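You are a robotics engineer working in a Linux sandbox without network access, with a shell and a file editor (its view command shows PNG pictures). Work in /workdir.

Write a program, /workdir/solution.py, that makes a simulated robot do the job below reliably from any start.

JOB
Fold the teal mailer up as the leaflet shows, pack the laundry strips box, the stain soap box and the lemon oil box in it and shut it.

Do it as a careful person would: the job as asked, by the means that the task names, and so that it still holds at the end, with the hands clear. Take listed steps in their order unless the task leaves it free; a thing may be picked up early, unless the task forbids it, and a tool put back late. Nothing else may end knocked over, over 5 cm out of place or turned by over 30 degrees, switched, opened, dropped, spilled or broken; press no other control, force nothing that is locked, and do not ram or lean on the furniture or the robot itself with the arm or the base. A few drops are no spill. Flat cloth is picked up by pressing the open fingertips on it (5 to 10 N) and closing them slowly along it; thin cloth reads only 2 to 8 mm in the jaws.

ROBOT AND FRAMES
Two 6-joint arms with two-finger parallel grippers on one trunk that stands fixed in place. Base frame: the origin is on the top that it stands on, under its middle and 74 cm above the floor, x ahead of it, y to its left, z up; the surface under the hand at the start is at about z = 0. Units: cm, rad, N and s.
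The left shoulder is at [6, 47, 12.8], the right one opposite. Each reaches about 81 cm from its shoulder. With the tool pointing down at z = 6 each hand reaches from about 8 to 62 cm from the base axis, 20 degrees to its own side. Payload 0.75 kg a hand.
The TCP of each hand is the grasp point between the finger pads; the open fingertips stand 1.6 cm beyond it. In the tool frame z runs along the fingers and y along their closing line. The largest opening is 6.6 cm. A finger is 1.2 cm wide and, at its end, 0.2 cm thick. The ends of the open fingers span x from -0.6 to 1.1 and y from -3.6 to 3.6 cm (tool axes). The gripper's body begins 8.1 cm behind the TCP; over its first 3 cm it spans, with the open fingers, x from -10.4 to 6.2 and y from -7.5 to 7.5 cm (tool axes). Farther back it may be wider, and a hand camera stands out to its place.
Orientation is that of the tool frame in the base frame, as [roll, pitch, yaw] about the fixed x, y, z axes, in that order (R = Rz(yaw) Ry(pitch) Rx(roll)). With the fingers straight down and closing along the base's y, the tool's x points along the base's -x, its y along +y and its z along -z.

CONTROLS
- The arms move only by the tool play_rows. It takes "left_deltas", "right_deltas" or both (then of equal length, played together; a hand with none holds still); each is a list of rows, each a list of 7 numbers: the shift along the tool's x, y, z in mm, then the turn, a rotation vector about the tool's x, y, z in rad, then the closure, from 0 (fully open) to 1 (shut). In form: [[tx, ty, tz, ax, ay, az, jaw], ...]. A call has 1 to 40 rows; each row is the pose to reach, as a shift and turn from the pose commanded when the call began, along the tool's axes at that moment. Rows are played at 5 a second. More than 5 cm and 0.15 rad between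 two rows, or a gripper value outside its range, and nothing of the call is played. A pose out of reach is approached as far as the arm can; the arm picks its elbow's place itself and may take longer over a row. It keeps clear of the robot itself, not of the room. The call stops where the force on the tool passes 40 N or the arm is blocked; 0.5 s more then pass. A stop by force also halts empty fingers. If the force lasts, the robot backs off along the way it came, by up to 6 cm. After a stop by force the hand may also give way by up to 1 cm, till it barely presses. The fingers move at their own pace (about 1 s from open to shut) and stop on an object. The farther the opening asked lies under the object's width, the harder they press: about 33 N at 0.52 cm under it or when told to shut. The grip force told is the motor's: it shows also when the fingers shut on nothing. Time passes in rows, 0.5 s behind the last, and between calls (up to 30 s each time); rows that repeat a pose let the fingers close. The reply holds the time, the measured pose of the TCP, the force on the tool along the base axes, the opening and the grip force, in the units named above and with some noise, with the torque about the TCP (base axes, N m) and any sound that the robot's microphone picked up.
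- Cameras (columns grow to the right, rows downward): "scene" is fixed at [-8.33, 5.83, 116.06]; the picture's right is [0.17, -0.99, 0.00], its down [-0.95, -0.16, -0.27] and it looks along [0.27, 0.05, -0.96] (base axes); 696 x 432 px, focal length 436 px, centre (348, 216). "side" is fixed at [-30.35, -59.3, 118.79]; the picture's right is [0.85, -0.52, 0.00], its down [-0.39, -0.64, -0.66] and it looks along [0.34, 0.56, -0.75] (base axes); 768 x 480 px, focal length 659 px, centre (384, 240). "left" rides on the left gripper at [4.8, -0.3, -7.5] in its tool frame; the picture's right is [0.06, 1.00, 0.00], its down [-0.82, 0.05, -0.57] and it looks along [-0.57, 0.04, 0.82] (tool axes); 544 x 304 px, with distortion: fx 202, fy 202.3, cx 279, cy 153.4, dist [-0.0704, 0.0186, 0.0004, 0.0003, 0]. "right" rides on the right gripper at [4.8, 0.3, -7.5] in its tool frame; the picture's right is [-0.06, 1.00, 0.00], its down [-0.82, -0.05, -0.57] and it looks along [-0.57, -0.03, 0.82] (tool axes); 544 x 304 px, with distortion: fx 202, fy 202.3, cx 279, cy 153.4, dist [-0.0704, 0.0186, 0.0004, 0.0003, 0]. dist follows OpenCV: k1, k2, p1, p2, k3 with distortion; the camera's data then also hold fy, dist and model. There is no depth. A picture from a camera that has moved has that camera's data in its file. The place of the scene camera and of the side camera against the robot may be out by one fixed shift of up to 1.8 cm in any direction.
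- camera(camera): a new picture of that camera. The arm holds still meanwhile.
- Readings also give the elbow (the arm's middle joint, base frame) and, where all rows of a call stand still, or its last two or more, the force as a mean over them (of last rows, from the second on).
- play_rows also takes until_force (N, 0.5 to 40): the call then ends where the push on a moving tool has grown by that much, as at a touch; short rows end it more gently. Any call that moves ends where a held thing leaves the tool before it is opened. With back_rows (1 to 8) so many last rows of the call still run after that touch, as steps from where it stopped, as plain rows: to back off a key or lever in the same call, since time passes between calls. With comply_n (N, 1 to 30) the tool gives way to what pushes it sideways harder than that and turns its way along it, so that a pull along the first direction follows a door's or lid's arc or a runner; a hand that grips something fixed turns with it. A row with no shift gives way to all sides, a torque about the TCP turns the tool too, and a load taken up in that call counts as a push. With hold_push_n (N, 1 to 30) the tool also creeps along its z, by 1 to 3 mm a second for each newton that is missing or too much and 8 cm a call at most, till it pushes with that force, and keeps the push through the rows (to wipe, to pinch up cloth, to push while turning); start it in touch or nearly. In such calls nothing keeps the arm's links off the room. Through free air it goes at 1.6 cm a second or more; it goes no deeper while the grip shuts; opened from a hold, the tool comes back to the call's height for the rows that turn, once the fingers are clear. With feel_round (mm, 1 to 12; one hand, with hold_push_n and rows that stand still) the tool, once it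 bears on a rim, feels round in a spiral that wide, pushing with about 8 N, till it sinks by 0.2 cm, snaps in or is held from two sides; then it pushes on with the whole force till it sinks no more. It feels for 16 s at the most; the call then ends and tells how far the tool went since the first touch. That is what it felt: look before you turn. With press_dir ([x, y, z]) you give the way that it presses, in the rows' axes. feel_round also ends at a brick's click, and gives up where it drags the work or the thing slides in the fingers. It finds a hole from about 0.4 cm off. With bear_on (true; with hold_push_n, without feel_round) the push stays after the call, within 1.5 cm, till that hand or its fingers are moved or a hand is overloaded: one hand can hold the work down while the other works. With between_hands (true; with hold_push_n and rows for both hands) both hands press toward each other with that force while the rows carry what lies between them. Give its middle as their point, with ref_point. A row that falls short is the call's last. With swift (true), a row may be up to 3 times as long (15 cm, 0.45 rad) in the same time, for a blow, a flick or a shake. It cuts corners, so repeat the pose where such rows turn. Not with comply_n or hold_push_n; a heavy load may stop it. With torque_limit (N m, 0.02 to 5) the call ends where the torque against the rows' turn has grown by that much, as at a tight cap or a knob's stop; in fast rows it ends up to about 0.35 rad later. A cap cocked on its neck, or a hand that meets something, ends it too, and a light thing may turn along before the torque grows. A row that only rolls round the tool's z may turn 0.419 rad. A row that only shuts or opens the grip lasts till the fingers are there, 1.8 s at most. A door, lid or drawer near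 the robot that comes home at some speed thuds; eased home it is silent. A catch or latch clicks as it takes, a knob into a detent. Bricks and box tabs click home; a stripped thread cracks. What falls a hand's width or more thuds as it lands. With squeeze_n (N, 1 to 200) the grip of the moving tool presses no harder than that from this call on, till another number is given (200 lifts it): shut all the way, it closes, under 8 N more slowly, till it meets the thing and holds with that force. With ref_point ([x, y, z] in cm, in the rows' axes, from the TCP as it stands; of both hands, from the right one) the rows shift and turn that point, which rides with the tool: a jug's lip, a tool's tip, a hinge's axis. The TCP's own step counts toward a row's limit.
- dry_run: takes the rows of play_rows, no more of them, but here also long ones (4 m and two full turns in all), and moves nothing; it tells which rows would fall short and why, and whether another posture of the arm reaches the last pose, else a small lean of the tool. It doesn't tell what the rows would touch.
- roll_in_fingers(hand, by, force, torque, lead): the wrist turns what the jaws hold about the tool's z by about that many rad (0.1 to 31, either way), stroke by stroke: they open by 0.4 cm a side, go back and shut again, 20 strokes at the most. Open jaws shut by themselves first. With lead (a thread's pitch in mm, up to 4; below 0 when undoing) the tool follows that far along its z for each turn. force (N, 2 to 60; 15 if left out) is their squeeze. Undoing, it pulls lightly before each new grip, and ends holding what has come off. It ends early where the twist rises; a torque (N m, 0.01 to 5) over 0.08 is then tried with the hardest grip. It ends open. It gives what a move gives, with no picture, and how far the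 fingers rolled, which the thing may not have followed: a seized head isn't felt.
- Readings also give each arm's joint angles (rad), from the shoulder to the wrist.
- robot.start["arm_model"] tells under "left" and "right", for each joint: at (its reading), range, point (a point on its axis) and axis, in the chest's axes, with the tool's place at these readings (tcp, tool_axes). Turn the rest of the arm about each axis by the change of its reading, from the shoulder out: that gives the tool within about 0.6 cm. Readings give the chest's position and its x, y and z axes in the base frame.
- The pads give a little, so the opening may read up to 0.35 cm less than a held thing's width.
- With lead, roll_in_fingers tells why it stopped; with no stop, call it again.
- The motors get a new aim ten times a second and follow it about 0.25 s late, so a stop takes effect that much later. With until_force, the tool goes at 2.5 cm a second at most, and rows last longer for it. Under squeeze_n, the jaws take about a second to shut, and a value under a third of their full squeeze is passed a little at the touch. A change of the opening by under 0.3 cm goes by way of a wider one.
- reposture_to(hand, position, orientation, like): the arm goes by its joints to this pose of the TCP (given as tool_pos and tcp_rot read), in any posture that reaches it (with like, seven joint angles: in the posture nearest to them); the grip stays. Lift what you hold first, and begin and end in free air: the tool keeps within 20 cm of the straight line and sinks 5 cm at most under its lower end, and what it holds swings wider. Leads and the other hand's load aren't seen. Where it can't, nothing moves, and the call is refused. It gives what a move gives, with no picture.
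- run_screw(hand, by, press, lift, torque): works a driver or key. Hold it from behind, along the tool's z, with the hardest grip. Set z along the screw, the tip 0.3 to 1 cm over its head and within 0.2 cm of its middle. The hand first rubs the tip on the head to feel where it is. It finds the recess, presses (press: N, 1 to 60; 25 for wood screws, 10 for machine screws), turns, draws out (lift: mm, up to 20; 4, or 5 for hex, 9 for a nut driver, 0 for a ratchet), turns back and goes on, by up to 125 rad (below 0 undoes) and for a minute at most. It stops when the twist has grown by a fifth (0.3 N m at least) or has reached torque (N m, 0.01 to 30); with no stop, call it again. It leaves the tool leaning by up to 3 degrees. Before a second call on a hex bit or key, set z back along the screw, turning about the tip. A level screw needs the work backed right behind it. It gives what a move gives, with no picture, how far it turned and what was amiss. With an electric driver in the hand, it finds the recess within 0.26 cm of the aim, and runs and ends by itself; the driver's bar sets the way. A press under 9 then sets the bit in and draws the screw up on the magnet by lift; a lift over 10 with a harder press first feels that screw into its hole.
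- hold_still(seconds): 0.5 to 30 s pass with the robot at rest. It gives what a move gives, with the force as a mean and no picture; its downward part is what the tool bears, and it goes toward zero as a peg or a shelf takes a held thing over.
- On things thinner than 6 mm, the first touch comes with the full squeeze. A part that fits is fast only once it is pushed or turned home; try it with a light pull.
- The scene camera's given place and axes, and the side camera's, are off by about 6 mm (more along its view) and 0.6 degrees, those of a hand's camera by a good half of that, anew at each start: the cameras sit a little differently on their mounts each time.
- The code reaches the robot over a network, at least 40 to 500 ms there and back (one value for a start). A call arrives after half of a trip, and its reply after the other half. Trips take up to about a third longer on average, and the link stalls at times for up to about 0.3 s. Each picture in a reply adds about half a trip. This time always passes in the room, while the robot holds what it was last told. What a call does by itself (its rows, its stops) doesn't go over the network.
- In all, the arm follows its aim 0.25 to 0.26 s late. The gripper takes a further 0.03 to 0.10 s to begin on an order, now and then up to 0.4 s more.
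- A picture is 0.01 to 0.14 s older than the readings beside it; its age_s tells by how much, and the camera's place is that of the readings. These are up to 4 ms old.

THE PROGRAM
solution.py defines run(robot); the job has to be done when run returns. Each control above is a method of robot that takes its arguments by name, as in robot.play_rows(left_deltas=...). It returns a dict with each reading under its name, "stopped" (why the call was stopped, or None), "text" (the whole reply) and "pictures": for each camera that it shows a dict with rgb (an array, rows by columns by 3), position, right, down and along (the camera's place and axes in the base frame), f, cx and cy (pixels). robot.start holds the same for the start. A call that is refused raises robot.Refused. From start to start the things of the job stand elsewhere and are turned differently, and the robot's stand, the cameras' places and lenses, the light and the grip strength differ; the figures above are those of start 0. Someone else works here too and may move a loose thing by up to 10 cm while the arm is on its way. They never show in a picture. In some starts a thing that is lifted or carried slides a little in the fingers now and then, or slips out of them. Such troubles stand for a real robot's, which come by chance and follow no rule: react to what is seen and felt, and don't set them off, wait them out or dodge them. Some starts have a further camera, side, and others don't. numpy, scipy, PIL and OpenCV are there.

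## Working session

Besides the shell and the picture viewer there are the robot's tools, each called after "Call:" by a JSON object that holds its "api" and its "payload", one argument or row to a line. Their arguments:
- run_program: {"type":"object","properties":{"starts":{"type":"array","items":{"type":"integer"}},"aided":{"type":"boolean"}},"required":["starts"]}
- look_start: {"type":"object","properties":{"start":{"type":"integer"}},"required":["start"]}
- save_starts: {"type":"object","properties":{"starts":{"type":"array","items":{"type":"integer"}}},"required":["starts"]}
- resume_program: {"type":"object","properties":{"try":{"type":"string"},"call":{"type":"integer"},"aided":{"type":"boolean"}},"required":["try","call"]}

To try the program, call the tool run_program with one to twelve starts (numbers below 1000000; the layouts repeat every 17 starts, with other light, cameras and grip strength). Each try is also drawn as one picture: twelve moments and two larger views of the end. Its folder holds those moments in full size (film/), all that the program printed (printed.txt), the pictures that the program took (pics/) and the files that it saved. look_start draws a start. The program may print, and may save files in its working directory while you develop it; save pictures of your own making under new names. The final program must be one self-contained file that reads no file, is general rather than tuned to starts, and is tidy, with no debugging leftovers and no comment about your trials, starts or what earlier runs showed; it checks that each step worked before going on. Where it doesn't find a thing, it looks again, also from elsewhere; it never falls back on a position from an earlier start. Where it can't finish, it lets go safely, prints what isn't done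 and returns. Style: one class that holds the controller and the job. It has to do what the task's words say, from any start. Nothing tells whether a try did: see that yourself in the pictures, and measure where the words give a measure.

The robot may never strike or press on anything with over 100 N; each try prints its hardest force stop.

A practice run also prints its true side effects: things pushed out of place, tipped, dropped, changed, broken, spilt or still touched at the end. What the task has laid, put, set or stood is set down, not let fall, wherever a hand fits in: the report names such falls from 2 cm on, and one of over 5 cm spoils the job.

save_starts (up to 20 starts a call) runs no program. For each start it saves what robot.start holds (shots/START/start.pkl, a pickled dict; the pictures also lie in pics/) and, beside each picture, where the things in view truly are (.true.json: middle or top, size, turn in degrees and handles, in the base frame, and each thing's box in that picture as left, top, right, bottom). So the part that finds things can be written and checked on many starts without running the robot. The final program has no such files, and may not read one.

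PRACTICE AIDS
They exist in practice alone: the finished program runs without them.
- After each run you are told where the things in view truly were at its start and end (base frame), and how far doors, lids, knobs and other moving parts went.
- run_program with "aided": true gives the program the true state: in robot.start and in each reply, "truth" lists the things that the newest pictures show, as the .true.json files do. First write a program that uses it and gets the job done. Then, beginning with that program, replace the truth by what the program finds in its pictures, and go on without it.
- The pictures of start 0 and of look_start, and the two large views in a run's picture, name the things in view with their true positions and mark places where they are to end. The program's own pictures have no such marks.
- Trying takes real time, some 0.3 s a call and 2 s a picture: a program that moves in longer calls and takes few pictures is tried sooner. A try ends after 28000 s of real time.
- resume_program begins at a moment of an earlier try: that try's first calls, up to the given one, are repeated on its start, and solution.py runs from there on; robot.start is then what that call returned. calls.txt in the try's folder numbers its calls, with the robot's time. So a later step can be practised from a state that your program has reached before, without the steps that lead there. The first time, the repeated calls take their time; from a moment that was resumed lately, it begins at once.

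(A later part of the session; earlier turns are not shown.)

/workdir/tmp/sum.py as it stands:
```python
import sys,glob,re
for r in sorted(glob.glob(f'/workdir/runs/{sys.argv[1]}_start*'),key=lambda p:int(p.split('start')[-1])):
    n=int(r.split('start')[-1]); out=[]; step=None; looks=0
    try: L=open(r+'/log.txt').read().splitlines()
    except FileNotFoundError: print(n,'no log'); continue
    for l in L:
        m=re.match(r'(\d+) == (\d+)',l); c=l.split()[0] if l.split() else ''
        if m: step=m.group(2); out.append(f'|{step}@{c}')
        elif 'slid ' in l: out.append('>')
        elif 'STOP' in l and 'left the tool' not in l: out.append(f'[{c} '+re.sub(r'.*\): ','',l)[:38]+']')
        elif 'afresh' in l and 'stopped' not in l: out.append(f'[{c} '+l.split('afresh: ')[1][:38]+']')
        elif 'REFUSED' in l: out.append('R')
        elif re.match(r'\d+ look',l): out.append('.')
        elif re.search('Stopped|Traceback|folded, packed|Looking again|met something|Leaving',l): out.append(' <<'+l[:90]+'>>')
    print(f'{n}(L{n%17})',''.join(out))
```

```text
truly, at the start (base frame, cm): teal mailer middle [6.6, 21.0, 0.2], turned -85.0 degrees; laundry strips box middle [1.5, -21.1, 1.7], turned 63.0 degrees; teal mailer inside top [7.0, 21.0, 0.3], turned -85.0 degrees; stain soap box middle [9.6, -25.3, 1.8], turned 63.0 degrees; lemon oil box middle [17.1, -29.1, 1.8], turned 63.0 degrees; teal mailer right lid wing middle [27.4, 11.0, 0.2], turned to 0.0 degrees (shut 90.0, open 0.0); teal mailer right back ear middle [17.6, 9.1, 0.2], turned to 0.0 degrees (shut 90.0, open 0.0); teal mailer tuck flap middle [35.6, 23.7, 0.2], turned to -0.0 degrees (shut 90.0, open 0.0); teal mailer lid middle [26.2, 22.8, 0.2], turned to -0.0 degrees (shut 90.0, open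 0.0); teal mailer back wall middle [16.5, 21.9, 0.2], turned to -0.0 degrees (shut 90.0, open 0.0); small black board middle [9.3, -25.1, 0.5], turned 63.0 degrees; teal mailer right wall top middle [8.2, 3.3, 0.2], turned to 0.0 degrees (shut 90.0, open 0.0); teal mailer right inner wall middle [8.6, -0.5, 0.2], turned to 0.0 degrees (shut 90.0, open 0.0); teal mailer right outer wall middle [7.9, 7.2, 0.2], turned to 0.0 degrees (shut 90.0, open 0.0); teal mailer left lid wing middle [25.2, 34.7, 0.2], turned to 0.0 degrees (shut 90.0, open 0.0); teal mailer left back ear middle [15.2, 34.7, 0.2], turned to 0.0 degrees (shut 90.0, open 0.0)
truly, at the end (base frame, cm): teal mailer middle [32.1, -7.9, 0.2], turned -106.0 degrees; laundry strips box middle [31.2, -12.9, 1.1], turned 165.0 degrees; teal mailer inside top [32.5, -8.0, 0.3], turned -106.0 degrees; stain soap box middle [34.0, -2.6, 1.2], turned 165.0 degrees; lemon oil box middle [32.6, -7.7, 1.2], turned 165.0 degrees; teal mailer right wall top middle [29.4, -17.5, 7.3], turned to 82.6 degrees (shut 90.0, open 0.0); teal mailer right front ear middle [25.9, -16.5, 3.7], turned to 89.6 degrees (shut 90.0, open 0.0); teal mailer right lid wing middle [29.7, -16.6, 4.4], turned to 92.0 degrees (shut 90.0, open 0.0); teal mailer right inner wall middle [29.5, -17.1, 3.8], turned to 96.7 degrees (shut 90.0, open 0.0); teal mailer right outer wall middle [29.3, -17.8, 3.7], turned to 89.7 degrees (shut 90.0, open 0.0); teal mailer lid middle [32.1, -7.9, 7.0], turned to 91.0 degrees (shut 90.0, open 0.0); teal mailer right back ear middle [32.7, -18.4, 3.5], turned to 89.6 degrees (shut 90.0, open 0.0); teal mailer front wall middle [25.8, -6.1, 3.7], turned to 87.6 degrees (shut 90.0, open 0.0); teal mailer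 tuck flap middle [26.2, -6.2, 3.6], turned to 88.6 degrees (shut 90.0, open 0.0); teal mailer left wall top middle [34.8, 1.8, 7.3], turned to 82.0 degrees (shut 90.0, open 0.0); teal mailer back wall middle [38.2, -9.6, 3.7], turned to 91.1 degrees (shut 90.0, open 0.0)
truly, parts that move: teal mailer right lid wing turns from 90 (shut) to 0 (open) degrees: 0 at the start, -2.7 to 172 on the way, 92 at the end; teal mailer right back ear turns from 90 (shut) to 0 (open) degrees: 0 at the start, 0 to 144.1 on the way, 89.6 at the end; teal mailer tuck flap turns from 90 (shut) to 0 (open) degrees: -0 at the start, -0 to 128.2 on the way, 88.6 at the end; teal mailer lid turns from 90 (shut) to 0 (open) degrees: -0 at the start, -0 to 91.1 on the way, 91 at the end; teal mailer back wall turns from 90 (shut) to 0 (open) degrees: -0 at the start, -0 to 91.1 on the way, 91.1 at the end; teal mailer right wall top turns from 90 (shut) to 0 (open) degrees: 0 at the start, 0 to 83 on the way, 82.6 at the end; teal mailer right inner wall turns from 90 (shut) to 0 (open) degrees: 0 at the start, 0 to 100 on the way, 96.7 at the end; teal mailer right outer wall turns from 90 (shut) to 0 (open) degrees: 0 at the start, 0 to 90.3 on the way, 89.7 at the end

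start 44: the program ran to its end; ended at 1053 s after 738 calls; force stops 0; side effects: none; picture: runs/088_start44/film.png
truly, at the start (base frame, cm): teal mailer middle [14.0, 18.4, 0.2], turned -109.0 degrees; laundry strips box middle [8.8, -20.2, 1.7], turned 90.0 degrees; teal mailer inside top [14.4, 18.3, 0.3], turned -109.0 degrees; stain soap box middle [17.9, -20.1, 1.8], turned 90.0 degrees; lemon oil box middle [26.4, -20.1, 1.8], turned 90.0 degrees; teal mailer lid middle [32.7, 12.0, 0.2], turned to -0.0 degrees (shut 90.0, open 0.0); teal mailer back wall middle [23.4, 15.2, 0.2], turned to -0.0 degrees (shut 90.0, open 0.0); teal mailer left lid wing middle [36.6, 23.2, 0.2], turned to 0.0 degrees (shut 90.0, open 0.0); teal mailer tuck flap middle [41.6, 8.9, 0.2], turned to -0.0 degrees (shut 90.0, open 0.0); teal mailer left back ear middle [27.5, 27.4, 0.2], turned to 0.0 degrees (shut 90.0, open 0.0); teal mailer right lid wing middle [28.8, 0.8, 0.2], turned to 0.0 degrees (shut 90.0, open 0.0); small black board middle [17.6, -20.1, 0.5], turned 90.0 degrees; teal mailer right back ear middle [19.1, 3.1, 0.2], turned to 0.0 degrees (shut 90.0, open 0.0); teal mailer left outer wall middle [18.5, 31.6, 0.2], turned to 0.0 degrees (shut 90.0, open 0.0); teal mailer left wall top middle [19.8, 35.3, 0.2], turned to 0.0 degrees (shut 90.0, open 0.0); teal mailer right outer wall middle [9.5, 5.3, 0.2], turned to 0.0 degrees (shut 90.0, open 0.0)
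truly, at the end (base frame, cm): teal mailer middle [41.3, -2.5, 0.2], turned -46.0 degrees; laundry strips box middle [45.5, -5.2, 1.1], turned -137.0 degrees; teal mailer inside top [41.6, -2.2, 0.3], turned -46.0 degrees; stain soap box middle [37.9, 1.8, 1.2], turned -136.0 degrees; lemon oil box middle [41.6, -1.5, 1.2], turned -134.0 degrees; teal mailer left wall top middle [34.3, 4.7, 7.3], turned to 81.0 degrees (shut 90.0, open 0.0); teal mailer left front ear middle [31.6, 2.0, 3.8], turned to 89.5 degrees (shut 90.0, open 0.0); teal mailer left lid wing middle [35.0, 4.1, 4.4], turned to 92.2 degrees (shut 90.0, open 0.0); teal mailer left outer wall middle [34.1, 4.9, 3.7], turned to 89.7 degrees (shut 90.0, open 0.0); teal mailer left inner wall middle [34.6, 4.4, 3.9], turned to 98.3 degrees (shut 90.0, open 0.0); teal mailer front wall middle [36.5, -7.2, 3.7], turned to 84.5 degrees (shut 90.0, open 0.0); teal mailer tuck flap middle [36.9, -6.8, 3.6], turned to 88.5 degrees (shut 90.0, open 0.0); teal mailer lid middle [41.3, -2.5, 7.0], turned to 91.0 degrees (shut 90.0, open 0.0); teal mailer left back ear middle [36.8, 7.1, 3.5], turned to 89.6 degrees (shut 90.0, open 0.0); teal mailer right wall top middle [48.3, -9.7, 7.3], turned to 83.5 degrees (shut 90.0, open 0.0); teal mailer right front ear middle [45.5, -12.4, 3.8], turned to 89.5 degrees (shut 90.0, open 0.0)
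truly, parts that move: teal mailer lid turns from 90 (shut) to 0 (open) degrees: -0 at the start, -0 to 91.1 on the way, 91 at the end; teal mailer back wall turns from 90 (shut) to 0 (open) degrees: -0 at the start, -0 to 91.1 on the way, 91.1 at the end; teal mailer left lid wing turns from 90 (shut) to 0 (open) degrees: 0 at the start, 0 to 172 on the way, 92.2 at the end; teal mailer tuck flap turns from 90 (shut) to 0 (open) degrees: -0 at the start, -0 to 128.4 on the way, 88.5 at the end; teal mailer left back ear turns from 90 (shut) to 0 (open) degrees: 0 at the start, 0 to 137.9 on the way, 89.6 at the end; teal mailer right lid wing turns from 90 (shut) to 0 (open) degrees: 0 at the start, -1.4 to 172 on the way, 92 at the end; teal mailer right back ear turns from 90 (shut) to 0 (open) degrees: 0 at the start, 0 to 139.5 on the way, 89.6 at the end; teal mailer left outer wall turns from 90 (shut) to 0 (open) degrees: 0 at the start, 0 to 90.3 on the way, 89.7 at the end

start 46: the program ran to its end; ended at 1163 s after 747 calls; force stops 2, the hardest at 43 N; side effects: none; picture: runs/088_start46/film.png
truly, at the start (base frame, cm): teal mailer middle [0.8, 24.6, 0.2], turned -72.0 degrees; laundry strips box middle [1.0, -28.2, 1.7], turned 82.0 degrees; teal mailer inside top [1.2, 24.7, 0.3], turned -72.0 degrees; stain soap box middle [10.0, -29.4, 1.8], turned 82.0 degrees; lemon oil box middle [18.4, -30.6, 1.8], turned 82.0 degrees; leaflet middle [52.7, 54.1, 13.3], turned -95.0 degrees; teal mailer tuck flap middle [28.5, 33.7, 0.2], turned to -0.0 degrees (shut 90.0, open 0.0); orange t-shirt middle [28.6, 67.3, 3.1]; teal mailer left lid wing middle [15.9, 42.1, 0.2], turned to 0.0 degrees (shut 90.0, open 0.0);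 teal mailer lid middle [19.6, 30.8, 0.2], turned to -0.0 degrees (shut 90.0, open 0.0); small black board middle [9.7, -29.4, 0.5], turned 82.0 degrees; teal mailer right lid wing middle [23.4, 19.5, 0.2], turned to 0.0 degrees (shut 90.0, open 0.0); teal mailer back wall middle [10.3, 27.7, 0.2], turned to -0.0 degrees (shut 90.0, open 0.0)
truly, at the end (base frame, cm): teal mailer middle [32.6, -4.2, 0.2], turned -120.0 degrees; laundry strips box middle [30.6, -8.8, 1.1], turned 149.0 degrees; teal mailer inside top [32.9, -4.4, 0.3], turned -120.0 degrees; stain soap box middle [36.0, 0.3, 1.2], turned 149.0 degrees; lemon oil box middle [33.3, -4.2, 1.2], turned 150.0 degrees; teal mailer right wall top middle [27.5, -12.9, 7.3], turned to 83.5 degrees (shut 90.0, open 0.0); teal mailer right front ear middle [24.3, -11.0, 3.7], turned to 89.6 degrees (shut 90.0, open 0.0); teal mailer right lid wing middle [28.4, -12.3, 4.3], turned to 92.4 degrees (shut 90.0, open 0.0); teal mailer right inner wall middle [27.7, -12.5, 3.8], turned to 95.9 degrees (shut 90.0, open 0.0); teal mailer right outer wall middle [27.3, -13.2, 3.7], turned to 89.6 degrees (shut 90.0, open 0.0); teal mailer lid middle [32.9, -4.4, 7.0], turned to 94.2 degrees (shut 90.0, open 0.0); teal mailer right back ear middle [30.6, -14.7, 3.7], turned to 89.6 degrees (shut 90.0, open 0.0); teal mailer front wall middle [26.9, -0.9, 3.7], turned to 87.0 degrees (shut 90.0, open 0.0); teal mailer tuck flap middle [27.4, -1.2, 3.6], turned to 85.1 degrees (shut 90.0, open 0.0); teal mailer back wall middle [38.2, -7.5, 3.7], turned to 87.9 degrees (shut 90.0, open 0.0); teal mailer left wall top middle [37.6, 4.4, 7.3], turned to 82.5 degrees (shut 90.0, open 0.0)
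truly, parts that move: teal mailer tuck flap turns from 90 (shut) to 0 (open) degrees: -0 at the start, -0 to 128.5 on the way, 85.1 at the end; teal mailer left lid wing turns from 90 (shut) to 0 (open) degrees: 0 at the start, 0 to 172 on the way, 92.4 at the end; teal mailer lid turns from 90 (shut) to 0 (open) degrees: -0 at the start, -0 to 94.2 on the way, 94.2 at the end; teal mailer right lid wing turns from 90 (shut) to 0 (open) degrees: 0 at the start, 0 to 172 on the way, 92.4 at the end; teal mailer back wall turns from 90 (shut) to 0 (open) degrees: -0 at the start, -0.1 to 89.7 on the way, 87.9 at the end; teal mailer right back ear turns from 90 (shut) to 0 (open) degrees: 0 at the start, 0 to 145.2 on the way, 89.6 at the end; teal mailer right outer wall turns from 90 (shut) to 0 (open) degrees: 0 at the start, -0.1 to 90.3 on the way, 89.6 at the end; teal mailer left outer wall turns from 90 (shut) to 0 (open) degrees: 0 at the start, -0.1 to 90.3 on the way, 89.6 at the end

start 48: the program ran to its end; ended at 1018 s after 568 calls; force stops 1, the hardest at 40 N; side effects: none; picture: runs/088_start48/film.png
truly, at the start (base frame, cm): teal mailer middle [11.2, 28.6, 0.2], turned -110.0 degrees; laundry strips box middle [23.7, -23.2, 1.7], turned -160.0 degrees; teal mailer inside top [11.5, 28.4, 0.3], turned -110.0 degrees; stain soap box middle [20.6, -14.6, 1.8], turned -160.0 degrees; lemon oil box middle [17.7, -6.6, 1.8], turned -160.0 degrees; teal mailer right lid wing middle [25.7, 10.6, 0.2], turned to 0.0 degrees (shut 90.0, open 0.0); small black board middle [20.7, -14.9, 0.5], turned -160.0 degrees; teal mailer right back ear middle [16.0, 13.1, 0.2], turned to 0.0 degrees (shut 90.0, open 0.0); teal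 mailer tuck flap middle [38.6, 18.6, 0.2], turned to -0.0 degrees (shut 90.0, open 0.0); teal mailer lid middle [29.7, 21.8, 0.2], turned to -0.0 degrees (shut 90.0, open 0.0); teal mailer left lid wing middle [33.8, 33.0, 0.2], turned to 0.0 degrees (shut 90.0, open 0.0); teal mailer back wall middle [20.5, 25.2, 0.2], turned to -0.0 degrees (shut 90.0, open 0.0); teal mailer right inner wall middle [3.8, 8.3, 0.2], turned to 0.0 degrees (shut 90.0, open 0.0); teal mailer right wall top middle [5.1, 11.9, 0.2], turned to 0.0 degrees (shut 90.0, open 0.0); teal mailer left back ear middle [24.8, 37.3, 0.2], turned to 0.0 degrees (shut 90.0, open 0.0); teal mailer right outer wall middle [6.4, 15.5, 0.2], turned to 0.0 degrees (shut 90.0, open 0.0)
truly, at the end (base frame, cm): teal mailer middle [40.6, 1.0, 0.2], turned -70.0 degrees; laundry strips box middle [23.6, -23.3, 1.7], turned -160.0 degrees; teal mailer inside top [41.0, 1.2, 0.3], turned -70.0 degrees; stain soap box middle [20.5, -14.7, 1.8], turned -160.0 degrees; lemon oil box middle [17.6, -6.7, 1.8], turned -160.0 degrees; teal mailer right inner wall middle [44.6, -9.9, 7.7], turned to 69.8 degrees (shut 90.0, open 0.0); teal mailer right wall top middle [45.7, -12.9, 6.0], turned to 36.1 degrees (shut 90.0, open 0.0); teal mailer right lid wing middle [58.2, -5.1, 10.9], turned to -1.4 degrees (shut 90.0, open 0.0); teal mailer left lid wing middle [50.1, 17.1, 10.9], turned to 0.0 degrees (shut 90.0, open 0.0); teal mailer right back ear middle [49.9, -6.5, 4.6], turned to 84.3 degrees (shut 90.0, open 0.0); teal mailer right front ear middle [40.3, -9.8, 3.9], turned to 87.2 degrees (shut 90.0, open 0.0); teal mailer right outer wall middle [44.9, -10.8, 2.9], turned to 50.8 degrees (shut 90.0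, open 0.0); teal mailer lid middle [54.1, 6.0, 10.9], turned to -0.8 degrees (shut 90.0, open 0.0); teal mailer tuck flap middle [59.4, 7.9, 18.4], turned to 0.1 degrees (shut 90.0, open 0.0); teal mailer front wall middle [34.2, -1.3, 3.7], turned to 82.7 degrees (shut 90.0, open 0.0); teal mailer left back ear middle [42.8, 12.9, 4.6], turned to 81.8 degrees (shut 90.0, open 0.0)
truly, parts that move: teal mailer right lid wing turns from 90 (shut) to 0 (open) degrees: 0 at the start, -4.9 to 0.2 on the way, -1.4 at the end; teal mailer right back ear turns from 90 (shut) to 0 (open) degrees: 0 at the start, 0 to 144.8 on the way, 84.3 at the end; teal mailer tuck flap turns from 90 (shut) to 0 (open) degrees: -0 at the start, -0 to 0.1 on the way, 0.1 at the end; teal mailer lid turns from 90 (shut) to 0 (open) degrees: -0 at the start, -1.3 to 1.4 on the way, -0.8 at the end; teal mailer left lid wing turns from 90 (shut) to 0 (open) degrees: 0 at the start, 0 to 0.1 on the way, 0 at the end; teal mailer back wall turns from 90 (shut) to 0 (open) degrees: -0 at the start, -0.1 to 92.1 on the way, 53.7 at the end; teal mailer right inner wall turns from 90 (shut) to 0 (open) degrees: 0 at the start, -1.2 to 120.1 on the way, 69.8 at the end; teal mailer right wall top turns from 90 (shut) to 0 (open) degrees: 0 at the start, -1.1 to 68.8 on the way, 36.1 at the end

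start 42: the program ran to its end; ended at 1255 s after 732 calls; force stops 0; side effects: none; picture: runs/088_start42/film.png
truly, at the start (base frame, cm): teal mailer middle [8.5, 25.8, 0.2], turned -61.0 degrees; laundry strips box middle [10.3, -20.3, 1.7], turned 50.0 degrees; teal mailer inside top [8.9, 26.0, 0.3], turned -61.0 degrees; stain soap box middle [17.3, -26.1, 1.8], turned 50.0 degrees; lemon oil box middle [23.9, -31.6, 1.8], turned 50.0 degrees; teal mailer right back ear middle [23.4, 19.4, 0.2], turned to 0.0 degrees (shut 90.0, open 0.0); teal mailer right lid wing middle [31.6, 25.2, 0.2], turned to 0.0 degrees (shut 90.0, open 0.0); small black board middle [17.1, -25.9, 0.5], turned 50.0 degrees; teal mailer right inner wall middle [19.1, 7.0, 0.2], turned to 0.0 degrees (shut 90.0, open 0.0); teal mailer right wall top middle [17.2, 10.3, 0.2], turned to 0.0 degrees (shut 90.0, open 0.0); teal mailer right outer wall middle [15.3, 13.7, 0.2], turned to 0.0 degrees (shut 90.0, open 0.0); teal mailer lid middle [25.7, 35.5, 0.2], turned to -0.0 degrees (shut 90.0, open 0.0); teal mailer back wall middle [17.2, 30.7, 0.2], turned to -0.0 degrees (shut 90.0, open 0.0); teal mailer tuck flap middle [34.0, 40.1, 0.2], turned to -0.0 degrees (shut 90.0, open 0.0); teal mailer right front ear middle [6.3, 9.8, 0.2], turned to -0.0 degrees (shut 90.0, open 0.0); teal mailer front wall middle [-0.1, 21.0, 0.2], turned to 0.0 degrees (shut 90.0, open 0.0)
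truly, at the end (base frame, cm): teal mailer middle [32.0, -6.8, 0.2], turned -121.0 degrees; laundry strips box middle [30.0, -11.4, 1.1], turned 151.0 degrees; teal mailer inside top [32.3, -7.0, 0.3], turned -121.0 degrees; stain soap box middle [35.6, -2.5, 1.2], turned 149.0 degrees; lemon oil box middle [32.8, -6.8, 1.2], turned 150.0 degrees; teal mailer right wall top middle [26.9, -15.4, 7.3], turned to 80.3 degrees (shut 90.0, open 0.0); teal mailer right front ear middle [23.7, -13.6, 3.7], turned to 89.6 degrees (shut 90.0, open 0.0); teal mailer right lid wing middle [27.4, -14.7, 4.4], turned to 92.7 degrees (shut 90.0, open 0.0); teal mailer right inner wall middle [27.1, -15.1, 3.9], turned to 99.1 degrees (shut 90.0, open 0.0); teal mailer right outer wall middle [26.7, -15.7, 3.7], turned to 89.7 degrees (shut 90.0, open 0.0); teal mailer lid middle [32.0, -6.8, 7.0], turned to 91.0 degrees (shut 90.0, open 0.0); teal mailer front wall middle [26.3, -3.5, 3.7], turned to 86.9 degrees (shut 90.0, open 0.0); teal mailer tuck flap middle [26.7, -3.7, 3.6], turned to 88.6 degrees (shut 90.0, open 0.0); small black board middle [17.1, -25.9, 0.5], turned 50.0 degrees; teal mailer back wall middle [37.4, -10.0, 3.7], turned to 91.1 degrees (shut 90.0, open 0.0); teal mailer left wall top middle [37.0, 1.8, 7.3], turned to 82.5 degrees (shut 90.0, open 0.0)
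truly, parts that move: teal mailer right back ear turns from 90 (shut) to 0 (open) degrees: 0 at the start, 0 to 146.5 on the way, 89.6 at the end; teal mailer right lid wing turns from 90 (shut) to 0 (open) degrees: 0 at the start, 0 to 172 on the way, 92.7 at the end; teal mailer right inner wall turns from 90 (shut) to 0 (open) degrees: 0 at the start, 0 to 109.8 on the way, 99.1 at the end; teal mailer right wall top turns from 90 (shut) to 0 (open) degrees: 0 at the start, -0.1 to 81.2 on the way, 80.3 at the end; teal mailer right outer wall turns from 90 (shut) to 0 (open) degrees: 0 at the start, -0.1 to 90.3 on the way, 89.7 at the end; teal mailer lid turns from 90 (shut) to 0 (open) degrees: -0 at the start, -0 to 91.1 on the way, 91 at the end; teal mailer back wall turns from 90 (shut) to 0 (open) degrees: -0 at the start, -0.1 to 91.1 on the way, 91.1 at the end; teal mailer tuck flap turns from 90 (shut) to 0 (open) degrees: -0 at the start, -0 to 128 on the way, 88.6 at the end

start 47: the program ran to its end; ended at 1252 s after 781 calls; force stops 0; side effects: none; picture: runs/088_start47/film.png
truly, at the start (base frame, cm): teal mailer middle [11.2, 21.4, 0.2], turned -81.0 degrees; laundry strips box middle [1.9, -29.4, 1.7], turned 99.0 degrees; teal mailer inside top [11.6, 21.5, 0.3], turned -81.0 degrees; stain soap box middle [10.9, -27.9, 1.8], turned 99.0 degrees; lemon oil box middle [19.3, -26.5, 1.8], turned 99.0 degrees; teal mailer right back ear middle [22.9, 10.2, 0.2], turned to 0.0 degrees (shut 90.0, open 0.0); teal mailer right lid wing middle [32.6, 12.7, 0.2], turned to 0.0 degrees (shut 90.0, open 0.0); teal mailer right inner wall middle [14.5, 0.1, 0.2], turned to 0.0 degrees (shut 90.0, open 0.0); teal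 mailer right wall top middle [13.9, 3.8, 0.2], turned to 0.0 degrees (shut 90.0, open 0.0); teal mailer right outer wall middle [13.3, 7.7, 0.2], turned to 0.0 degrees (shut 90.0, open 0.0); teal mailer back wall middle [21.1, 22.9, 0.2], turned to -0.0 degrees (shut 90.0, open 0.0); teal mailer lid middle [30.8, 24.4, 0.2], turned to -0.0 degrees (shut 90.0, open 0.0); teal mailer right front ear middle [3.5, 7.2, 0.2], turned to -0.0 degrees (shut 90.0, open 0.0); teal mailer tuck flap middle [40.1, 25.8, 0.2], turned to -0.0 degrees (shut 90.0, open 0.0); small black board middle [10.6, -27.9, 0.5], turned 99.0 degrees; teal mailer front wall middle [1.4, 19.9, 0.2], turned to 0.0 degrees (shut 90.0, open 0.0)
truly, at the end (base frame, cm): teal mailer middle [33.2, -4.6, 0.2], turned -118.0 degrees; laundry strips box middle [31.3, -10.0, 1.1], turned 154.0 degrees; teal mailer inside top [33.6, -4.8, 0.3], turned -118.0 degrees; stain soap box middle [36.2, 0.3, 1.2], turned 152.0 degrees; lemon oil box middle [33.8, -4.7, 1.2], turned 152.0 degrees; teal mailer right wall top middle [28.5, -13.5, 7.3], turned to 82.7 degrees (shut 90.0, open 0.0); teal mailer right front ear middle [25.3, -11.7, 3.7], turned to 89.5 degrees (shut 90.0, open 0.0); teal mailer right lid wing middle [29.5, -12.9, 4.3], turned to 93.1 degrees (shut 90.0, open 0.0); teal mailer right inner wall middle [28.7, -13.1, 3.8], turned to 96.7 degrees (shut 90.0, open 0.0); teal mailer right outer wall middle [28.4, -13.8, 3.7], turned to 89.6 degrees (shut 90.0, open 0.0); teal mailer lid middle [33.6, -4.8, 7.0], turned to 94.7 degrees (shut 90.0, open 0.0); teal mailer right back ear middle [31.8, -15.2, 3.7], turned to 89.6 degrees (shut 90.0, open 0.0); teal mailer front wall middle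 [27.4, -1.5, 3.7], turned to 86.6 degrees (shut 90.0, open 0.0); teal mailer tuck flap middle [28.0, -1.8, 3.6], turned to 84.6 degrees (shut 90.0, open 0.0); teal mailer left wall top middle [37.9, 4.3, 7.3], turned to 83.6 degrees (shut 90.0, open 0.0); teal mailer back wall middle [39.0, -7.7, 3.7], turned to 87.4 degrees (shut 90.0, open 0.0)
truly, parts that move: teal mailer right back ear turns from 90 (shut) to 0 (open) degrees: 0 at the start, 0 to 144 on the way, 89.6 at the end; teal mailer right lid wing turns from 90 (shut) to 0 (open) degrees: 0 at the start, 0 to 172 on the way, 93.1 at the end; teal mailer right inner wall turns from 90 (shut) to 0 (open) degrees: 0 at the start, 0 to 100.9 on the way, 96.7 at the end; teal mailer right wall top turns from 90 (shut) to 0 (open) degrees: 0 at the start, -0.1 to 82.9 on the way, 82.7 at the end; teal mailer right outer wall turns from 90 (shut) to 0 (open) degrees: 0 at the start, -0.1 to 90.3 on the way, 89.6 at the end; teal mailer back wall turns from 90 (shut) to 0 (open) degrees: -0 at the start, -0.1 to 88.5 on the way, 87.4 at the end; teal mailer lid turns from 90 (shut) to 0 (open) degrees: -0 at the start, -0 to 94.7 on the way, 94.7 at the end; teal mailer right front ear turns from 90 (shut) to 0 (open) degrees: -0 at the start, -76.1 to 104.3 on the way, 89.5 at the end
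```

```bash
cd /workdir; python tmp/sum.py 088
```

```text
34(L0) |0@0.>..|1@100.|2@135.>.>.|3@208.>.|4@252.|5@278.>.|6@323.>.|7@369.|8@395.>...[561 the force on the tool passed its limit]. <<576 Stopped, since it did not take in 4 tries. Not done: fold the right side wall; fold th>>
36(L2) |0@0.>..|1@77.|2@114.|3@147.>.|4@192.|5@218.>.|6@263.>.|7@309.|8@335.>.|9@392.>.|10@449.|11@477.>.|12@524.|13@553.>.|14@601.>.|15@648.|16@676.>. <<712 The mailer is folded, packed and shut.>>
37(L3) |0@0.>.>..|1@105.|2@140.>.|3@192.>.>.... <<333 Stopped, since it did not take in 4 tries. Not done: raise the front wall; fold in the>>
39(L5) |0@0.>..|1@77.|2@112.>.|3@162.>.|4@208.|5@234.|6@260.>.|7@306.>.|8@350.>.|9@412.>.|10@470RRRRRRRRRRRR[493 it found no way there; nothing moved].RRRRRRRRRRRR[523 it found no way there; nothing moved].RRRRRRRRRRRR[553 it found no way there; nothing moved].RRRRRRR[574 the arm was blocked (hand on the other].RRRRRRRRRRRR[602 it found no way there; nothing moved].RRRRRRRRRRRR[630 it found no way there; nothing moved].RRRRRRRRRRRR[659 it found no way there; nothing moved]. <<664 Stopped, since it did not take in 7 tries. Not done: pack the laundry strips box; pack>>
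40(L6) |0@0.>..|1@82[111 the force on the tool passed its limit].|2@120.>.|3@168R.>.>...|4@294.>.|5@339.>.|6@384.>.|7@430.>..|8@500.|9@538.>.|10@596.>.|11@644.|12@672.|13@701.>.|14@751.>..|15@829.>.|16@878.>. <<917 The mailer is folded, packed and shut.>>
41(L7) |0@0.>..|1@82.|2@119.|3@148.>.|4@194.|5@222.>.|6@267.>.|7@312.|8@338.>.|9@396.>.|10@453.|11@481.|12@509[517 the box does not show under the hand]..|13@554.|14@587.>.|15@635.>..|16@715.>. <<753 The mailer is folded, packed and shut.>>
42(L8) |0@0.>..|1@74.|2@111.>.|3@159.>.|4@206.|5@232.|6@258.>.|7@303.|8@329.>.|9@390.>.|10@447.|11@476.|12@505.|13@534.>.|14@582.>.|15@629.>.|16@677.>.. <<732 The mailer is folded, packed and shut.>>
43(L9) |0@0.>..|1@73.>.|2@126.>.|3@177.|4@202.>.|5@246.|6@272.>.|7@317.|8@343.>.|9@400.>.|10@457.|11@486.|12@515.|13@544.>.|14@592.>..|15@675.>..|16@758.>. <<797 The mailer is folded, packed and shut.>>
44(L10) |0@0.>..|1@77.|2@115.|3@146.>.|4@192.|5@218.|6@244.>.|7@290.|8@316.>.|9@374.>.|10@432.|11@461.|12@489.|13@518.|14@548.>.|15@597.>..|16@679.>.>. <<738 The mailer is folded, packed and shut.>>
46(L12) |0@0[37 the force on the tool passed its limit].[53 the force on the tool passed its limit]..>..|1@118.|2@154.>.|3@202.>.|4@246.|5@272.>.|6@317.>.|7@362.|8@388.>.|9@444.>.|10@502.|11@531.|12@560.|13@589.>.|14@637.>.|15@683.|16@710.>. <<747 The mailer is folded, packed and shut.>>
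47(L13) |0@0.>..|1@78.|2@113.>.|3@160.>.|4@208.|5@234.>.|6@279.>.|7@324.|8@350.>.|9@407.>.|10@463.|11@494.|12@524.|13@553.>.|14@603.>.|15@653.|16@684.>..... <<781 The mailer is folded, packed and shut.>>
48(L14) |0@0.>..|1@75.|2@112.|3@144.>[178 the force on the tool passed its limit]..|4@214.|5@240.>.|6@284.>.|7@330.>.|8@374.>.... <<568 Stopped, since it did not take in 4 tries. Not done: fold the right side wall; fold th>>
```

```bash
cd /workdir; cat src/e_fold.py
```

```text
    # -------------------------------------------------------------------------------- the folding

    def pursue(self, step, done, *unsure, tries=5):
        """Repeats a step until the pictures show that it has taken."""
        for attempt in range(tries):
            try:
                step(attempt)
                self.let_go()
                self.look(*unsure)
            except self.snags as snag:
                print(f'Starting the step afresh: {snag}')
                self.let_go()
                self.look_again(*unsure)
            if done():
                return
        raise RuntimeError(f'it did not take in {tries} tries')

    def survey(self):
        """Finds the blank, learns the robot's errors and the free room, and pulls the blank into the open."""
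        self.scene_eye = self.find_blank()['stand'][0]
        self.ahead = 1 if sin(self.place[2]) < 0 else -1
        self.note_bare_table([self.shoot('scene')])
        self.map_room(trusted=False)
        self.calibrate(3, (2.5, 1.8, 1.2, .7, .5))
        self.map_room()
        self.hand_at = dict(zip(SIDES, ('right', 'left')[::self.ahead]))
        self.pursue(lambda _: self.arrange(self.prising), lambda: self.plan(*self.prising(), .8)[0] is None)
        self.calibrate(4, (1.5, 1, .7, .5))
        view = self.shoot('scene')
        for name in BOXES:
            self.spot(name, [view], True)
        self.map_room()
        self.look()

    def prising(self):
        """Ways to pinch the flat front wall between its edge and its face and to tip it up.

        At first the hand leans, so that only its outer finger comes down, on the table beside the edge.
        """
        card, ways = self.card(), []
        tree = cKDTree(card)
        for side, u, flip in product(SIDES, (3, -3), SIDES):
            down = section(vec(u, -HALF_V, 0), V, flip)(vec(-FRONT_WALL - .6, 0), 85, WIDE, 1)
            arc = [swung(down, PANELS['front'][1], U, -angle) for angle in range(0, 61, 12)]
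            ways.append(self.way(side, [[moved(down, 9 * UP)], [down], arc], tree))
        return ways, [], card

    def bear(self, hand, path, push):
        """Runs a path pressing down; gives the push to ask for next, so that about 28 N are truly felt."""
        self.work(hand, path, push=push)
        return np.clip(push + .7 * (28 - self.reading[hand + '_force'][2]), 16, 42)

    def span_front(self, hand, down, squeeze):
        """Pinches the flat front wall with the inner finger close to the crease, where it hinders least.

        The outer finger nudges the edge; then the hand rocks on it till the wrist feels the inner one bear.
        Gives the pose of the pinch and its push.
        """
        def torque():
            return self.reading[hand + '_wrist_torque'] @ slope(self.place[2], 0)

        self.work(hand, [moved(down, .7 * UP)], step=2)
        pose = moved(down, self.bear_down(hand, [down], 4))
        self.work(hand, [moved(pose, .05 * UP), moved(pose, (0, 1.3, .05))], step=.2)
        pose = moved(pose, V * (self.unplaced(forward(hand, self.joints(hand))[0]) - pose[0]))
        push = self.bear(hand, [pose], self.bear(hand, [pose], 20))
        toe, leaning = pose[0] + WIDE / 2 * vec(0, *outside(85)), torque()
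        for tilt in np.arange(1, 6, .3):
            grip = swung(pose, toe, U, -tilt)
            push = self.bear(hand, [grip], push)
            if torque() > leaning + .9:
                break
        self.jaws(hand, 5, squeeze)
        if self.width(hand) < 6:
            raise InterruptedError('the front wall was not pinched')
        return moved(grip, opening=5.), push

    def prise_front(self):
        """The flat blank offers no grip until its front wall stands off the table."""
        def step(attempt):
            (hand, (_, (down,), _), *_), = self.set_up(self.prising)
            grip, push = self.span_front(hand, down, (23, 27, 20, 30)[attempt % 4])
            hinge = vec(0, grip[0][1] - self.width(hand) / 2 + FRONT_WALL, MID)
            arc = [swung(grip, hinge, U, -angle) for angle in (1, 2, 3, 4.5, *range(6, 58, 3))]
            for first, last in pairwise((0, 2, 4, 6, 8, 10, 13, 17, 22)):
                push = self.bear(hand, arc[first:last], push)
                if self.width(hand) < 5.1 and last < 13:
                    raise InterruptedError('the front wall slipped from the fingers')
            self.work(hand, [moved(pose, .1 * UP) for pose in arc[:11:-1]])
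            self.angle['front'] = 23.
            self.jaws(hand, WIDE)

        self.pursue(step, lambda: self.angle['front'] > 12, self.between('front', 0, 50), tries=8)

    def swinging(self):
        """Ways to swing the base up over the held lid by its front wall, which creases the back wall."""
        hinge, swings = PANELS['back'][1], np.linspace(0, 130, 24)
        bends = np.interp(swings, (0, 60, 95, 130), (max(self.angle['front'], 46), 20, -10, -30))
        flat = self.card({'back': 0})
        clouds = [flat]
        for swing, bend in zip(swings[::2], bends[::2]):
            moving = self.card({'front': bend}, ['back', 'lid', 'tuck', *product(('wing', 'back ear'), SIDES)])
            clouds.append(hinge + (moving - hinge) @ turn(U, swing))
        shape, tree, ways = np.concatenate(clouds), cKDTree(flat), []
        for side, u, flip, slant in product(SIDES, (2.5, -2.5, 5, -5), SIDES, (0, 15, 30, -15, -30)):
            at = partial(section(vec(u, -HALF_V, 0), V, flip), slant=side * slant)
            stages, entry = self.scoop(at, self.angle['front'])
            ways.append(self.way(side, stages + [
                [swung(at(on_wall(bend, 4.1), bend), hinge, U, -swing) for swing, bend in zip(swings, bends)],
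                [at(on_wall(angle, 4.1), angle) for angle in np.linspace(entry, 128, 18)]], tree,
                abs(slant) / 300 + abs(u) / 25))
        return ways, self.presses([(side, 5 * side, v) for side in SIDES for v in (19, 23)], shape), shape

    def raise_back(self):
        def step(_):
            ajar = self.angle['back'] > 8            # pressing the lid down would then tip the base up
            (hand, (_, scoop, swing, fold), *_), hold = self.set_up(self.swinging, 0 if ajar else 12)
            self.work(hand, scoop)
            self.pinch(hand)
            if ajar:
                self.take_hold(hold, 12)
            self.work(hand, swing + swing[:11:-1])
            self.withdraw(hold.hand, 16)
            self.angle['back'], self.known['lid'] = 50., 2.
            self.work(hand, swing[12::-1] + fold + fold[:4:-1])
            self.angle['front'] = 63.

        self.pursue(step, lambda: self.angle['back'] > 35, self.between('back', 0, 75), self.between('front', 0, 90))

    def flattening(self, top):
        """Ways to push the front wall far inward with shut fingers, while the other hand holds the base."""
        first, card, ways = self.angle['front'] - 22, self.card(), []
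        tree = cKDTree(self.card(without=['front', *product(['front ear'], SIDES)]))
        for side, flip, slant in product(SIDES, SIDES, (20, 10)):
            pose = section(vec(side * 2.2, -HALF_V, 0), V, flip)
            arc = [pose(on_wall(angle, np.interp(angle, (90, 125), (4.8, 5.6)), .3), np.clip(angle - 30, 48, 85),
                        slant=side * slant) for angle in np.r_[np.linspace(first, 132, 14), np.linspace(135, top, 18)]]
            ways.append(self.way(side, [[moved(arc[0], (0, -3, 7))], [moved(arc[0], -2 * V)], arc], tree,
                                 (20 - slant) / 200))
        shape = np.concatenate([card] + [self.card({'front': angle}) for angle in (90, 120, 150)])
        return ways, self.presses([(side, 7 * side, 2.8) for side in SIDES], shape), card

    def raise_front(self):
        """Card springs back, so the wall is folded far over until it rests upright."""
        def step(attempt):
            (hand, (_, near, arc), *_), _ = self.set_up(lambda: self.flattening(174 + 3 * attempt), 16)
            self.work(hand, near + arc)
            self.work(hand, arc[:13:-3] + arc[13:3:-1] + [moved(arc[4], (0, -2, 2))])
            self.angle['front'] = 85.

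        self.pursue(step, lambda: self.angle['front'] > 83, self.between('front', 40, 105),
                    *(self.between(('front ear', side), -55, 15) for side in SIDES), tries=4)

    def sweeping(self, end, side, top):
        """Ways to sweep a corner ear round its crease with shut fingers."""
        sign, wall = (1, self.angle['back']) if end == 'back' else (-1, min(self.angle['front'], 78))
        up, inward = vec(0, sign * cos(wall), sin(wall)), vec(0, -sign * sin(wall), cos(wall))
        centre = vec(side * EAR_HINGE, sign * HALF_V, MID) + 3.2 * up
        card, ways = cKDTree(self.card(without=[(end + ' ear', side)])), []
        for flip in SIDES:
            arc = []
            for angle in np.linspace(-25 if end == 'back' else -65, top, 23):
                if end == 'back':
                    fingers = -slope(90 - side * (90 + np.interp(angle, (45, top), (-5, 65))),
                                     np.interp(angle, (10, 65, top), (38, 60, 52)))
                    camera = -UP
                else:
                    fingers = vec(-.2 * side, np.interp(angle, (60, top), (.35, 0)), -1)
                    camera = vec(.3 * side, 1, 0)
                arc.append((centre + 4.2 * (side * cos(angle) * U + sin(angle) * inward),
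                            tool(fingers, flip * camera), 0.))
            away = [*arc[:-9:-1], moved(arc[-8], 3 * side * U), moved(arc[-8], (6 * side, 0, 3))]
            ways.append(self.way(side, [[moved(arc[0], 3 * UP, back=7)], [moved(arc[0], back=4)] + arc + away],
                                 card, (flip < 0) / 10))
        if -side in self.latched:
            return ways, self.wall_holds([-side]), self.card()
        return ways, self.front_holds([-side], 7, self.angle['front'], 92 if sign > 0 else wall), self.card()

    def fold_ear(self, end, side):
        ear = end + ' ear', side

        def step(attempt):
            work, hold = self.set_up(lambda: self.sweeping(end, side, 170 + 3 * attempt))
            self.work(work.hand, work.stages[1], step=1.2)
            self.work(hold.hand, hold.stages[-1][-1:])
            self.angle[ear] = 83.

        self.pursue(step, lambda: self.angle[ear] > 68, self.between(ear, -55, 110), tries=4)

    def rolling(self, side):
        """Ways to raise a side wall and to roll its inner wall over the ears, down to the slots.

        A wall that is still straight is raised from below; one that has a roof is straddled.
        """
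        pose = section(vec(side * HALF_U, -1.3, 0), -side * U, side)
        walls = list(product(('outer', 'top', 'inner'), [side]))
        raised, bent = self.angle[walls[0]], self.angle[walls[1]] + self.angle[walls[2]]

        def lifting(outer):
            rolled = np.interp(outer, (15, 40), (0, 10))
            steep = max(outer + rolled, 64)
            point = (on_inner_wall(outer, rolled / 2, rolled, INNER_WALL) + .25 * outside(steep)
                     - np.interp(outer, (15, 45, 88), (2.6, 2.8, 4.2)) * along(steep))
            return pose(point, 40, np.interp(outer, (45, 88), (0, 5.5)), -1)

        def straddling(outer, rolled):
            point = .17 * outside(outer + rolled) + on_inner_wall(
                outer, np.interp(rolled, (12, 110, 150, 165, 180), (6, 104, 100, 85, 65)), rolled,
                np.interp(rolled, (30, 100, 125, 150), (2.5, 3.8, 3.8, 5.7)))
            across = point - np.minimum(on_wall(outer, 5.75, .2), (np.inf, point[1]))
            elevation = max(40, atan2(*across))
            return pose(point, elevation, max(length(across), 5.5 * (rolled <= 50)), -1,
                        -side * np.interp(elevation, (40, 65), (0, 25)))

        if bent < 55:
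            rise = [lifting(outer) for outer in np.linspace(max(24, raised - 8), 88, 16)]
            stages, bent = [[moved(rise[0], (4 * side, 0, 5))], [moved(rise[0], 3.5 * side * U), rise[0]]], 12
        else:
            rise = [straddling(outer, bent) for outer in np.linspace(raised, 90, 10)]
            wide = moved(rise[0], opening=WIDE)
            stages = [[moved(wide, back=8)], [wide]]
        stages += [rise, [straddling(90, rolled) for rolled in np.linspace(bent, 180, int(31 - bent / 6))]]
        holds = self.wall_holds([-side]) if -side in self.latched else self.ear_holds(-side)
        return ([self.way(side, stages, cKDTree(self.card({'back': 91}, walls)))], holds,
                np.r_[self.card(), self.card({'back': 91})])

    def fold_side(self, side):
        """Tilts the mailer to get a finger under the side, rolls it in and drags its tabs home."""
        walls = list(product(('outer', 'top', 'inner'), [side]))
        finished = {(name, side): angle for name, angle in FINISHED.items()}

        def step(attempt):
            for end in ('back', 'front') if self.angle[walls[0]] < 20 else ():
                if self.angle[end + ' ear', side] < 62:
                    self.fold_ear(end, side)
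            (hand, (_, under, rise, roll), *_), hold = self.set_up(lambda: self.rolling(side), 6)
            self.angle['back'] = max(self.angle['back'], 80)
            self.glance()
            held = self.pose(hold.hand)
            pivot, axis = placed(vec(-side * 10.4, 0, 0)[None], self.place)[0], turn(UP, self.place[2]) @ V
            tilts = [swung(held, pivot, axis, -side * tilt) for tilt in range(0, 13, 2)]
            if self.angle[walls[0]] < 25:
                self.follow(hold.hand, tilts, 6)
                self.work(hand, under)
                self.follow(hold.hand, tilts[::-1], 6)
            else:
                self.work(hand, under)
            self.clicked = False
            self.work(hand, rise)
            if hold.stages[3]:
                self.work(hold.hand, hold.stages[3], push=6)
            self.work(hand, roll)
            for squeeze in (8, 11, 14):
                if not self.clicked:
                    self.work(hand, [moved(roll[-1], (.5 + squeeze / 20) * UP, opening=1.3)], step=.4)
                    self.jaws(hand, 0, squeeze=squeeze)
                    self.work(hand, [moved(roll[-1], -.3 * UP, opening=0.)], push=1.4 * squeeze, step=.2)
            self.work(hand, [moved(roll[-1], opening=1.4)])
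            self.jaws(hand, 3)
            self.angle.update(finished)

        loose = [dict(zip(walls, angles)) for angles in product(range(0, 91, 6), (5, 36, 50, 80), (0, 20, 45, 66))]
        self.pursue(step, lambda: self.clicked and self.angle[walls[0]] > 80, [dict(zip(walls, FINISHED.values()))] + loose,
                    self.between('back', 40, 96), tries=4)
        self.latched.append(side)
        self.known.update(finished)
        self.angle.update(finished)

    def on_lid(self, angle, pose, pushed=0.):
        """A pose on the lid of the flat blank, carried along to where the lid is at this angle.

        The back wall has some play, which is taken up as far as the lid is `pushed` forward (0 to 1).
        """
        angles = {**self.angle, 'lid': angle, 'back': pushed * 91 + (1 - pushed) * self.angle['back']}
        rotation, shift = (part[NAMES.index('lid')] for part in panel_frames(angles))
        return rotation @ pose[0] + shift, rotation @ pose[1], pose[2]

    @staticmethod
    def leaning():
        """Options for the upright back wall and lid, which work on the flaps bends forward."""
        return [{'back': back, 'lid': lid} for back, lid in product(range(83, 92, 2), range(0, 19, 2))]

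    def twisting(self, top):
        """Ways to pinch the tuck flap from the side and to twist it over its crease."""
        card, ways, hinge = cKDTree(self.card(without=['tuck'])), [], PANELS['tuck'][1]
        for side, flip in product(SIDES, SIDES):
            flat = hinge + (5.8 * side, 3.3, 0), tool(vec(-side * cos(40), -sin(40), 0), flip * V), 0.
            grip, *arc = (self.on_lid(self.angle['lid'], swung(flat, hinge, U, angle))
                          for angle in np.linspace(self.angle['tuck'], top, 19))
            ways.append(self.pinches(side, grip, card, arc, (flip < 0) / 10))
        return ways, self.wall_holds(SIDES, [{'tuck': angle} for angle in np.linspace(0, top, 10)]), self.card()

    def crease_tuck(self):
        def step(attempt):
            work, _ = self.set_up(lambda: self.twisting(130 + 5 * attempt))
            _, near, arc, _ = work.stages
            self.work(work.hand, near, step=2)
            self.pinch(work.hand)
            self.work(work.hand, arc, push=4)
            self.work(work.hand, arc[:9:-1])
            self.angle['tuck'] = 65.

        del self.known['lid']
        self.pursue(step, lambda: self.angle['tuck'] > 55, self.between('tuck', -10, 95), self.leaning())

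    def clamping(self, side):
        """Ways to fold a wing flat against the lid, with one finger behind the lid.

        A flat wing is pushed from behind, and at first the lid gives way with it.
        """
        pose, arc = section(vec(side * WING_HINGE, LID_HINGE + 6, 0), -side * U, side), []
        flat = self.angle['wing', side] < 40
        for angle in np.linspace(-20, 180, 26):
            point = on_wall(angle, np.interp(angle, (45, 90, 150), (4.3, 4, 4.2)), .17)
            elevation = np.interp(angle, (10, 80), (-40, 0))
            opening = max(np.interp(angle, (20, 80, 115, 165), (0, WIDE, 6.2, 0)), (point[1] + .02) / cos(elevation))
            arc.append(self.on_lid(self.angle['lid'] + flat * np.interp(angle, (0, 25, 60, 90), (0, 4, 3, 0)),
                                   pose(point, elevation, opening, -1, 20 * side), flat * np.clip(angle / 15, 0, 1)))
        card = self.card(without=[('wing', side)])
        way = self.way(side, [[moved(arc[0], back=7)], arc], cKDTree(card))
        return [way], self.wall_holds([-side]), self.card()

    def crease_wing(self, side):
        """Clamped for a moment, a wing springs back to where it clears both the side wall and the boxes."""
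        clamped = False

        def step(_):
            nonlocal clamped
            (hand, (_, arc), *_), _ = self.set_up(lambda: self.clamping(side), 10)
            self.work(hand, arc[:-4])
            self.work(hand, arc[-4:] + arc[-1:] * 3)
            clamped = self.width(hand) > .55
            self.jaws(hand, WIDE)
            self.angle['wing', side] = 94.

        self.pursue(step, lambda: clamped and self.angle['wing', side] > 80, self.between(('wing', side), -10, 115),
                    self.between('tuck', 35, 85), self.leaning(), tries=6)

    def closing(self, top=122):
        """Ways to straddle the edge between lid and tuck flap, to bend the flap in and to bring the lid down.

        The fingers bear far from the edge, so that the flap's spring doesn't push the mailer away.
        A lid whose flap is behind the front wall already is only pressed down.
        """
        lid, tuck, card, ways = self.angle['lid'], self.angle['tuck'], self.card(), []
        tree = cKDTree(self.card(without=['lid', 'tuck', *product(['wing'], SIDES)]))
        for side, flip, slant in product(SIDES, SIDES, (20, 8)):
            pose = section(vec(0, TUCK_HINGE, 0), -V, flip)

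            def at(lid, tuck, share=0):
                """The hand tips over on the lid until, at a share of 1, it is off the flap."""
                on_lid = vec(np.interp(tuck, (50, 90, 120), (2, 3.7, 5.7)), -.02)
                across = on_lid - on_wall(tuck, 4.3, .17)
                return self.on_lid(lid, pose(on_lid, (1 - share) * atan2(*-across) - share * 88,
                                             min(WIDE, length(across) + 3 * share), 1, -side * slant),
                                   np.interp(lid, (70, 88), (0, 1)))

            wide, bent = moved(at(lid, tuck), opening=WIDE), np.interp(lid, (0, 55), (10, 52))
            if lid < 61:
                lower = ([wide] + [at(*angles) for angles in np.linspace((lid, tuck), (bent, top), 10)]
                         + [at(angle, top) for angle in np.linspace(bent, 68, 14)]
                         + [at(68 + 9 * share, top, share) for share in np.linspace(0, 1, 8)])
            else:
                lower = [at(angle, top, 1) for angle in np.linspace(min(lid - 8, 70), 77, 5)]
            stages = [[moved(lower[0], back=8)], lower + [at(angle, top, 1) for angle in np.linspace(77, 92, 6)]]
            ways.append(self.way(side, stages, tree, (20 - slant) / 100 + (flip != side) / 10))
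        return ways, [], card

    def shut_lid(self):
        """The lid is drawn forward, where the flap grips the front wall best, and held while its crease sets."""
        down = False

        def step(attempt):
            nonlocal down
            down = False
            (hand, (_, lower), *_), = self.set_up(self.closing)
            self.work(hand, lower)
            for push in (14, 20, 26):
                if not down:
                    self.work(hand, [lower[-1], moved(lower[-1], -.4 * V)], push=push, step=.2)
                    down = forward(hand, self.joints(hand))[0][2] < self.pose(hand)[0][2] + .85
            self.call('hold_still', seconds=min(8 + 8 * attempt, 30) if down else 1)
            self.follow(hand, [moved(self.pose(hand), 2 * UP)], step=.3)
            self.angle.update({'back': 91., 'lid': 90., 'tuck': 90.})

        ajar = [{'lid': lid, 'tuck': tuck} for lid, tuck in product(range(0, 62, 4), range(20, 80, 8))]
        tucked = [{'lid': lid, 'tuck': np.interp(lid, (68, 80, 92), (103, 97, 88))} for lid in range(62, 93, 2)]
        self.pursue(step, lambda: down and self.angle['lid'] > 84, ajar + tucked)
```

```bash
cd /workdir; awk '$1>=368 && $1<=470' runs/088_start34/log.txt | cut -c1-260 | head -150
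```

```text
369 look 38.9,-4.8,-76 off -0.6,0.2,-0 eLB=82/81 wL=6/0
369 == 7 fold in the left front ear  cpu 66
369   plan stay c0.9 left#0/2 m1.4 r1.4 right#0/6 m3.7 r1.3
376  glance 38.8,-4.8,-76 off -0.5,0.2,-0 
379    hold r [ 7.   -7.25  4.16] [-0.34  0.2  -0.92] w 0.18 F [3. 2. 4.]
395 look 38.8,-4.8,-76 off -0.5,0.2,-0 eLF=89/86
395 == 8 fold the right side wall  cpu 69
395   plan [ 36.  -5. -60.] c0.9 right#0/1 m0.9 r0.9 left#0/4 m1.1 r1.1
400  glance 38.7,-4.8,-76 off -0.4,0.2,-0 
403    hold r [ 2.5  -6.26  4.25] [-0.34 -0.03 -0.94] w 0.17 F [-3. -3.  1.]
413 look 36.1,-5.1,-60 off -0.5,0.1,0 
413    slid [ 38.84  -4.79 -75.76] -> [ 36.11  -5.11 -60.41] for [ 36.  -5. -60.]
413   plan stay c0.9 right#0/1 m0.9 r0.9 left#0/4 m1.0 r1.0
420  glance 36.1,-5.1,-61 off -0.5,0.1,1 Tk=7/0
423    hold l [-10.1    3.62   4.78] [-0.   0.6 -0.8] w 0.18 F [-2.  3.  8.]
426  glance 36.2,-5.1,-60 off -0.6,0.1,1 B=83/83 eLB=81/89
457 look 35.8,-5.4,-62 off -0.5,0.2,-0 B=49/60 Ro=51/51 Rt=79/38 Ri=23/66 eLB=82/81
457   plan stay c0.9 right#0/1 m0.9 r0.9 left#0/4 m1.0 r1.0
463  glance 35.9,-5.3,-62 off -0.6,0.1,0 B=49/51 Tk=7/0 Rt=81/38 Ri=26/66
466    hold l [-10.1    3.62   4.78] [-0.   0.6 -0.8] w 0.18 F [-1.  0.  9.]
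469  glance 35.8,-5.3,-61 off -0.6,0.1,0 B=83/83 Rt=80/38 Ri=27/66 eLB=82/89
```

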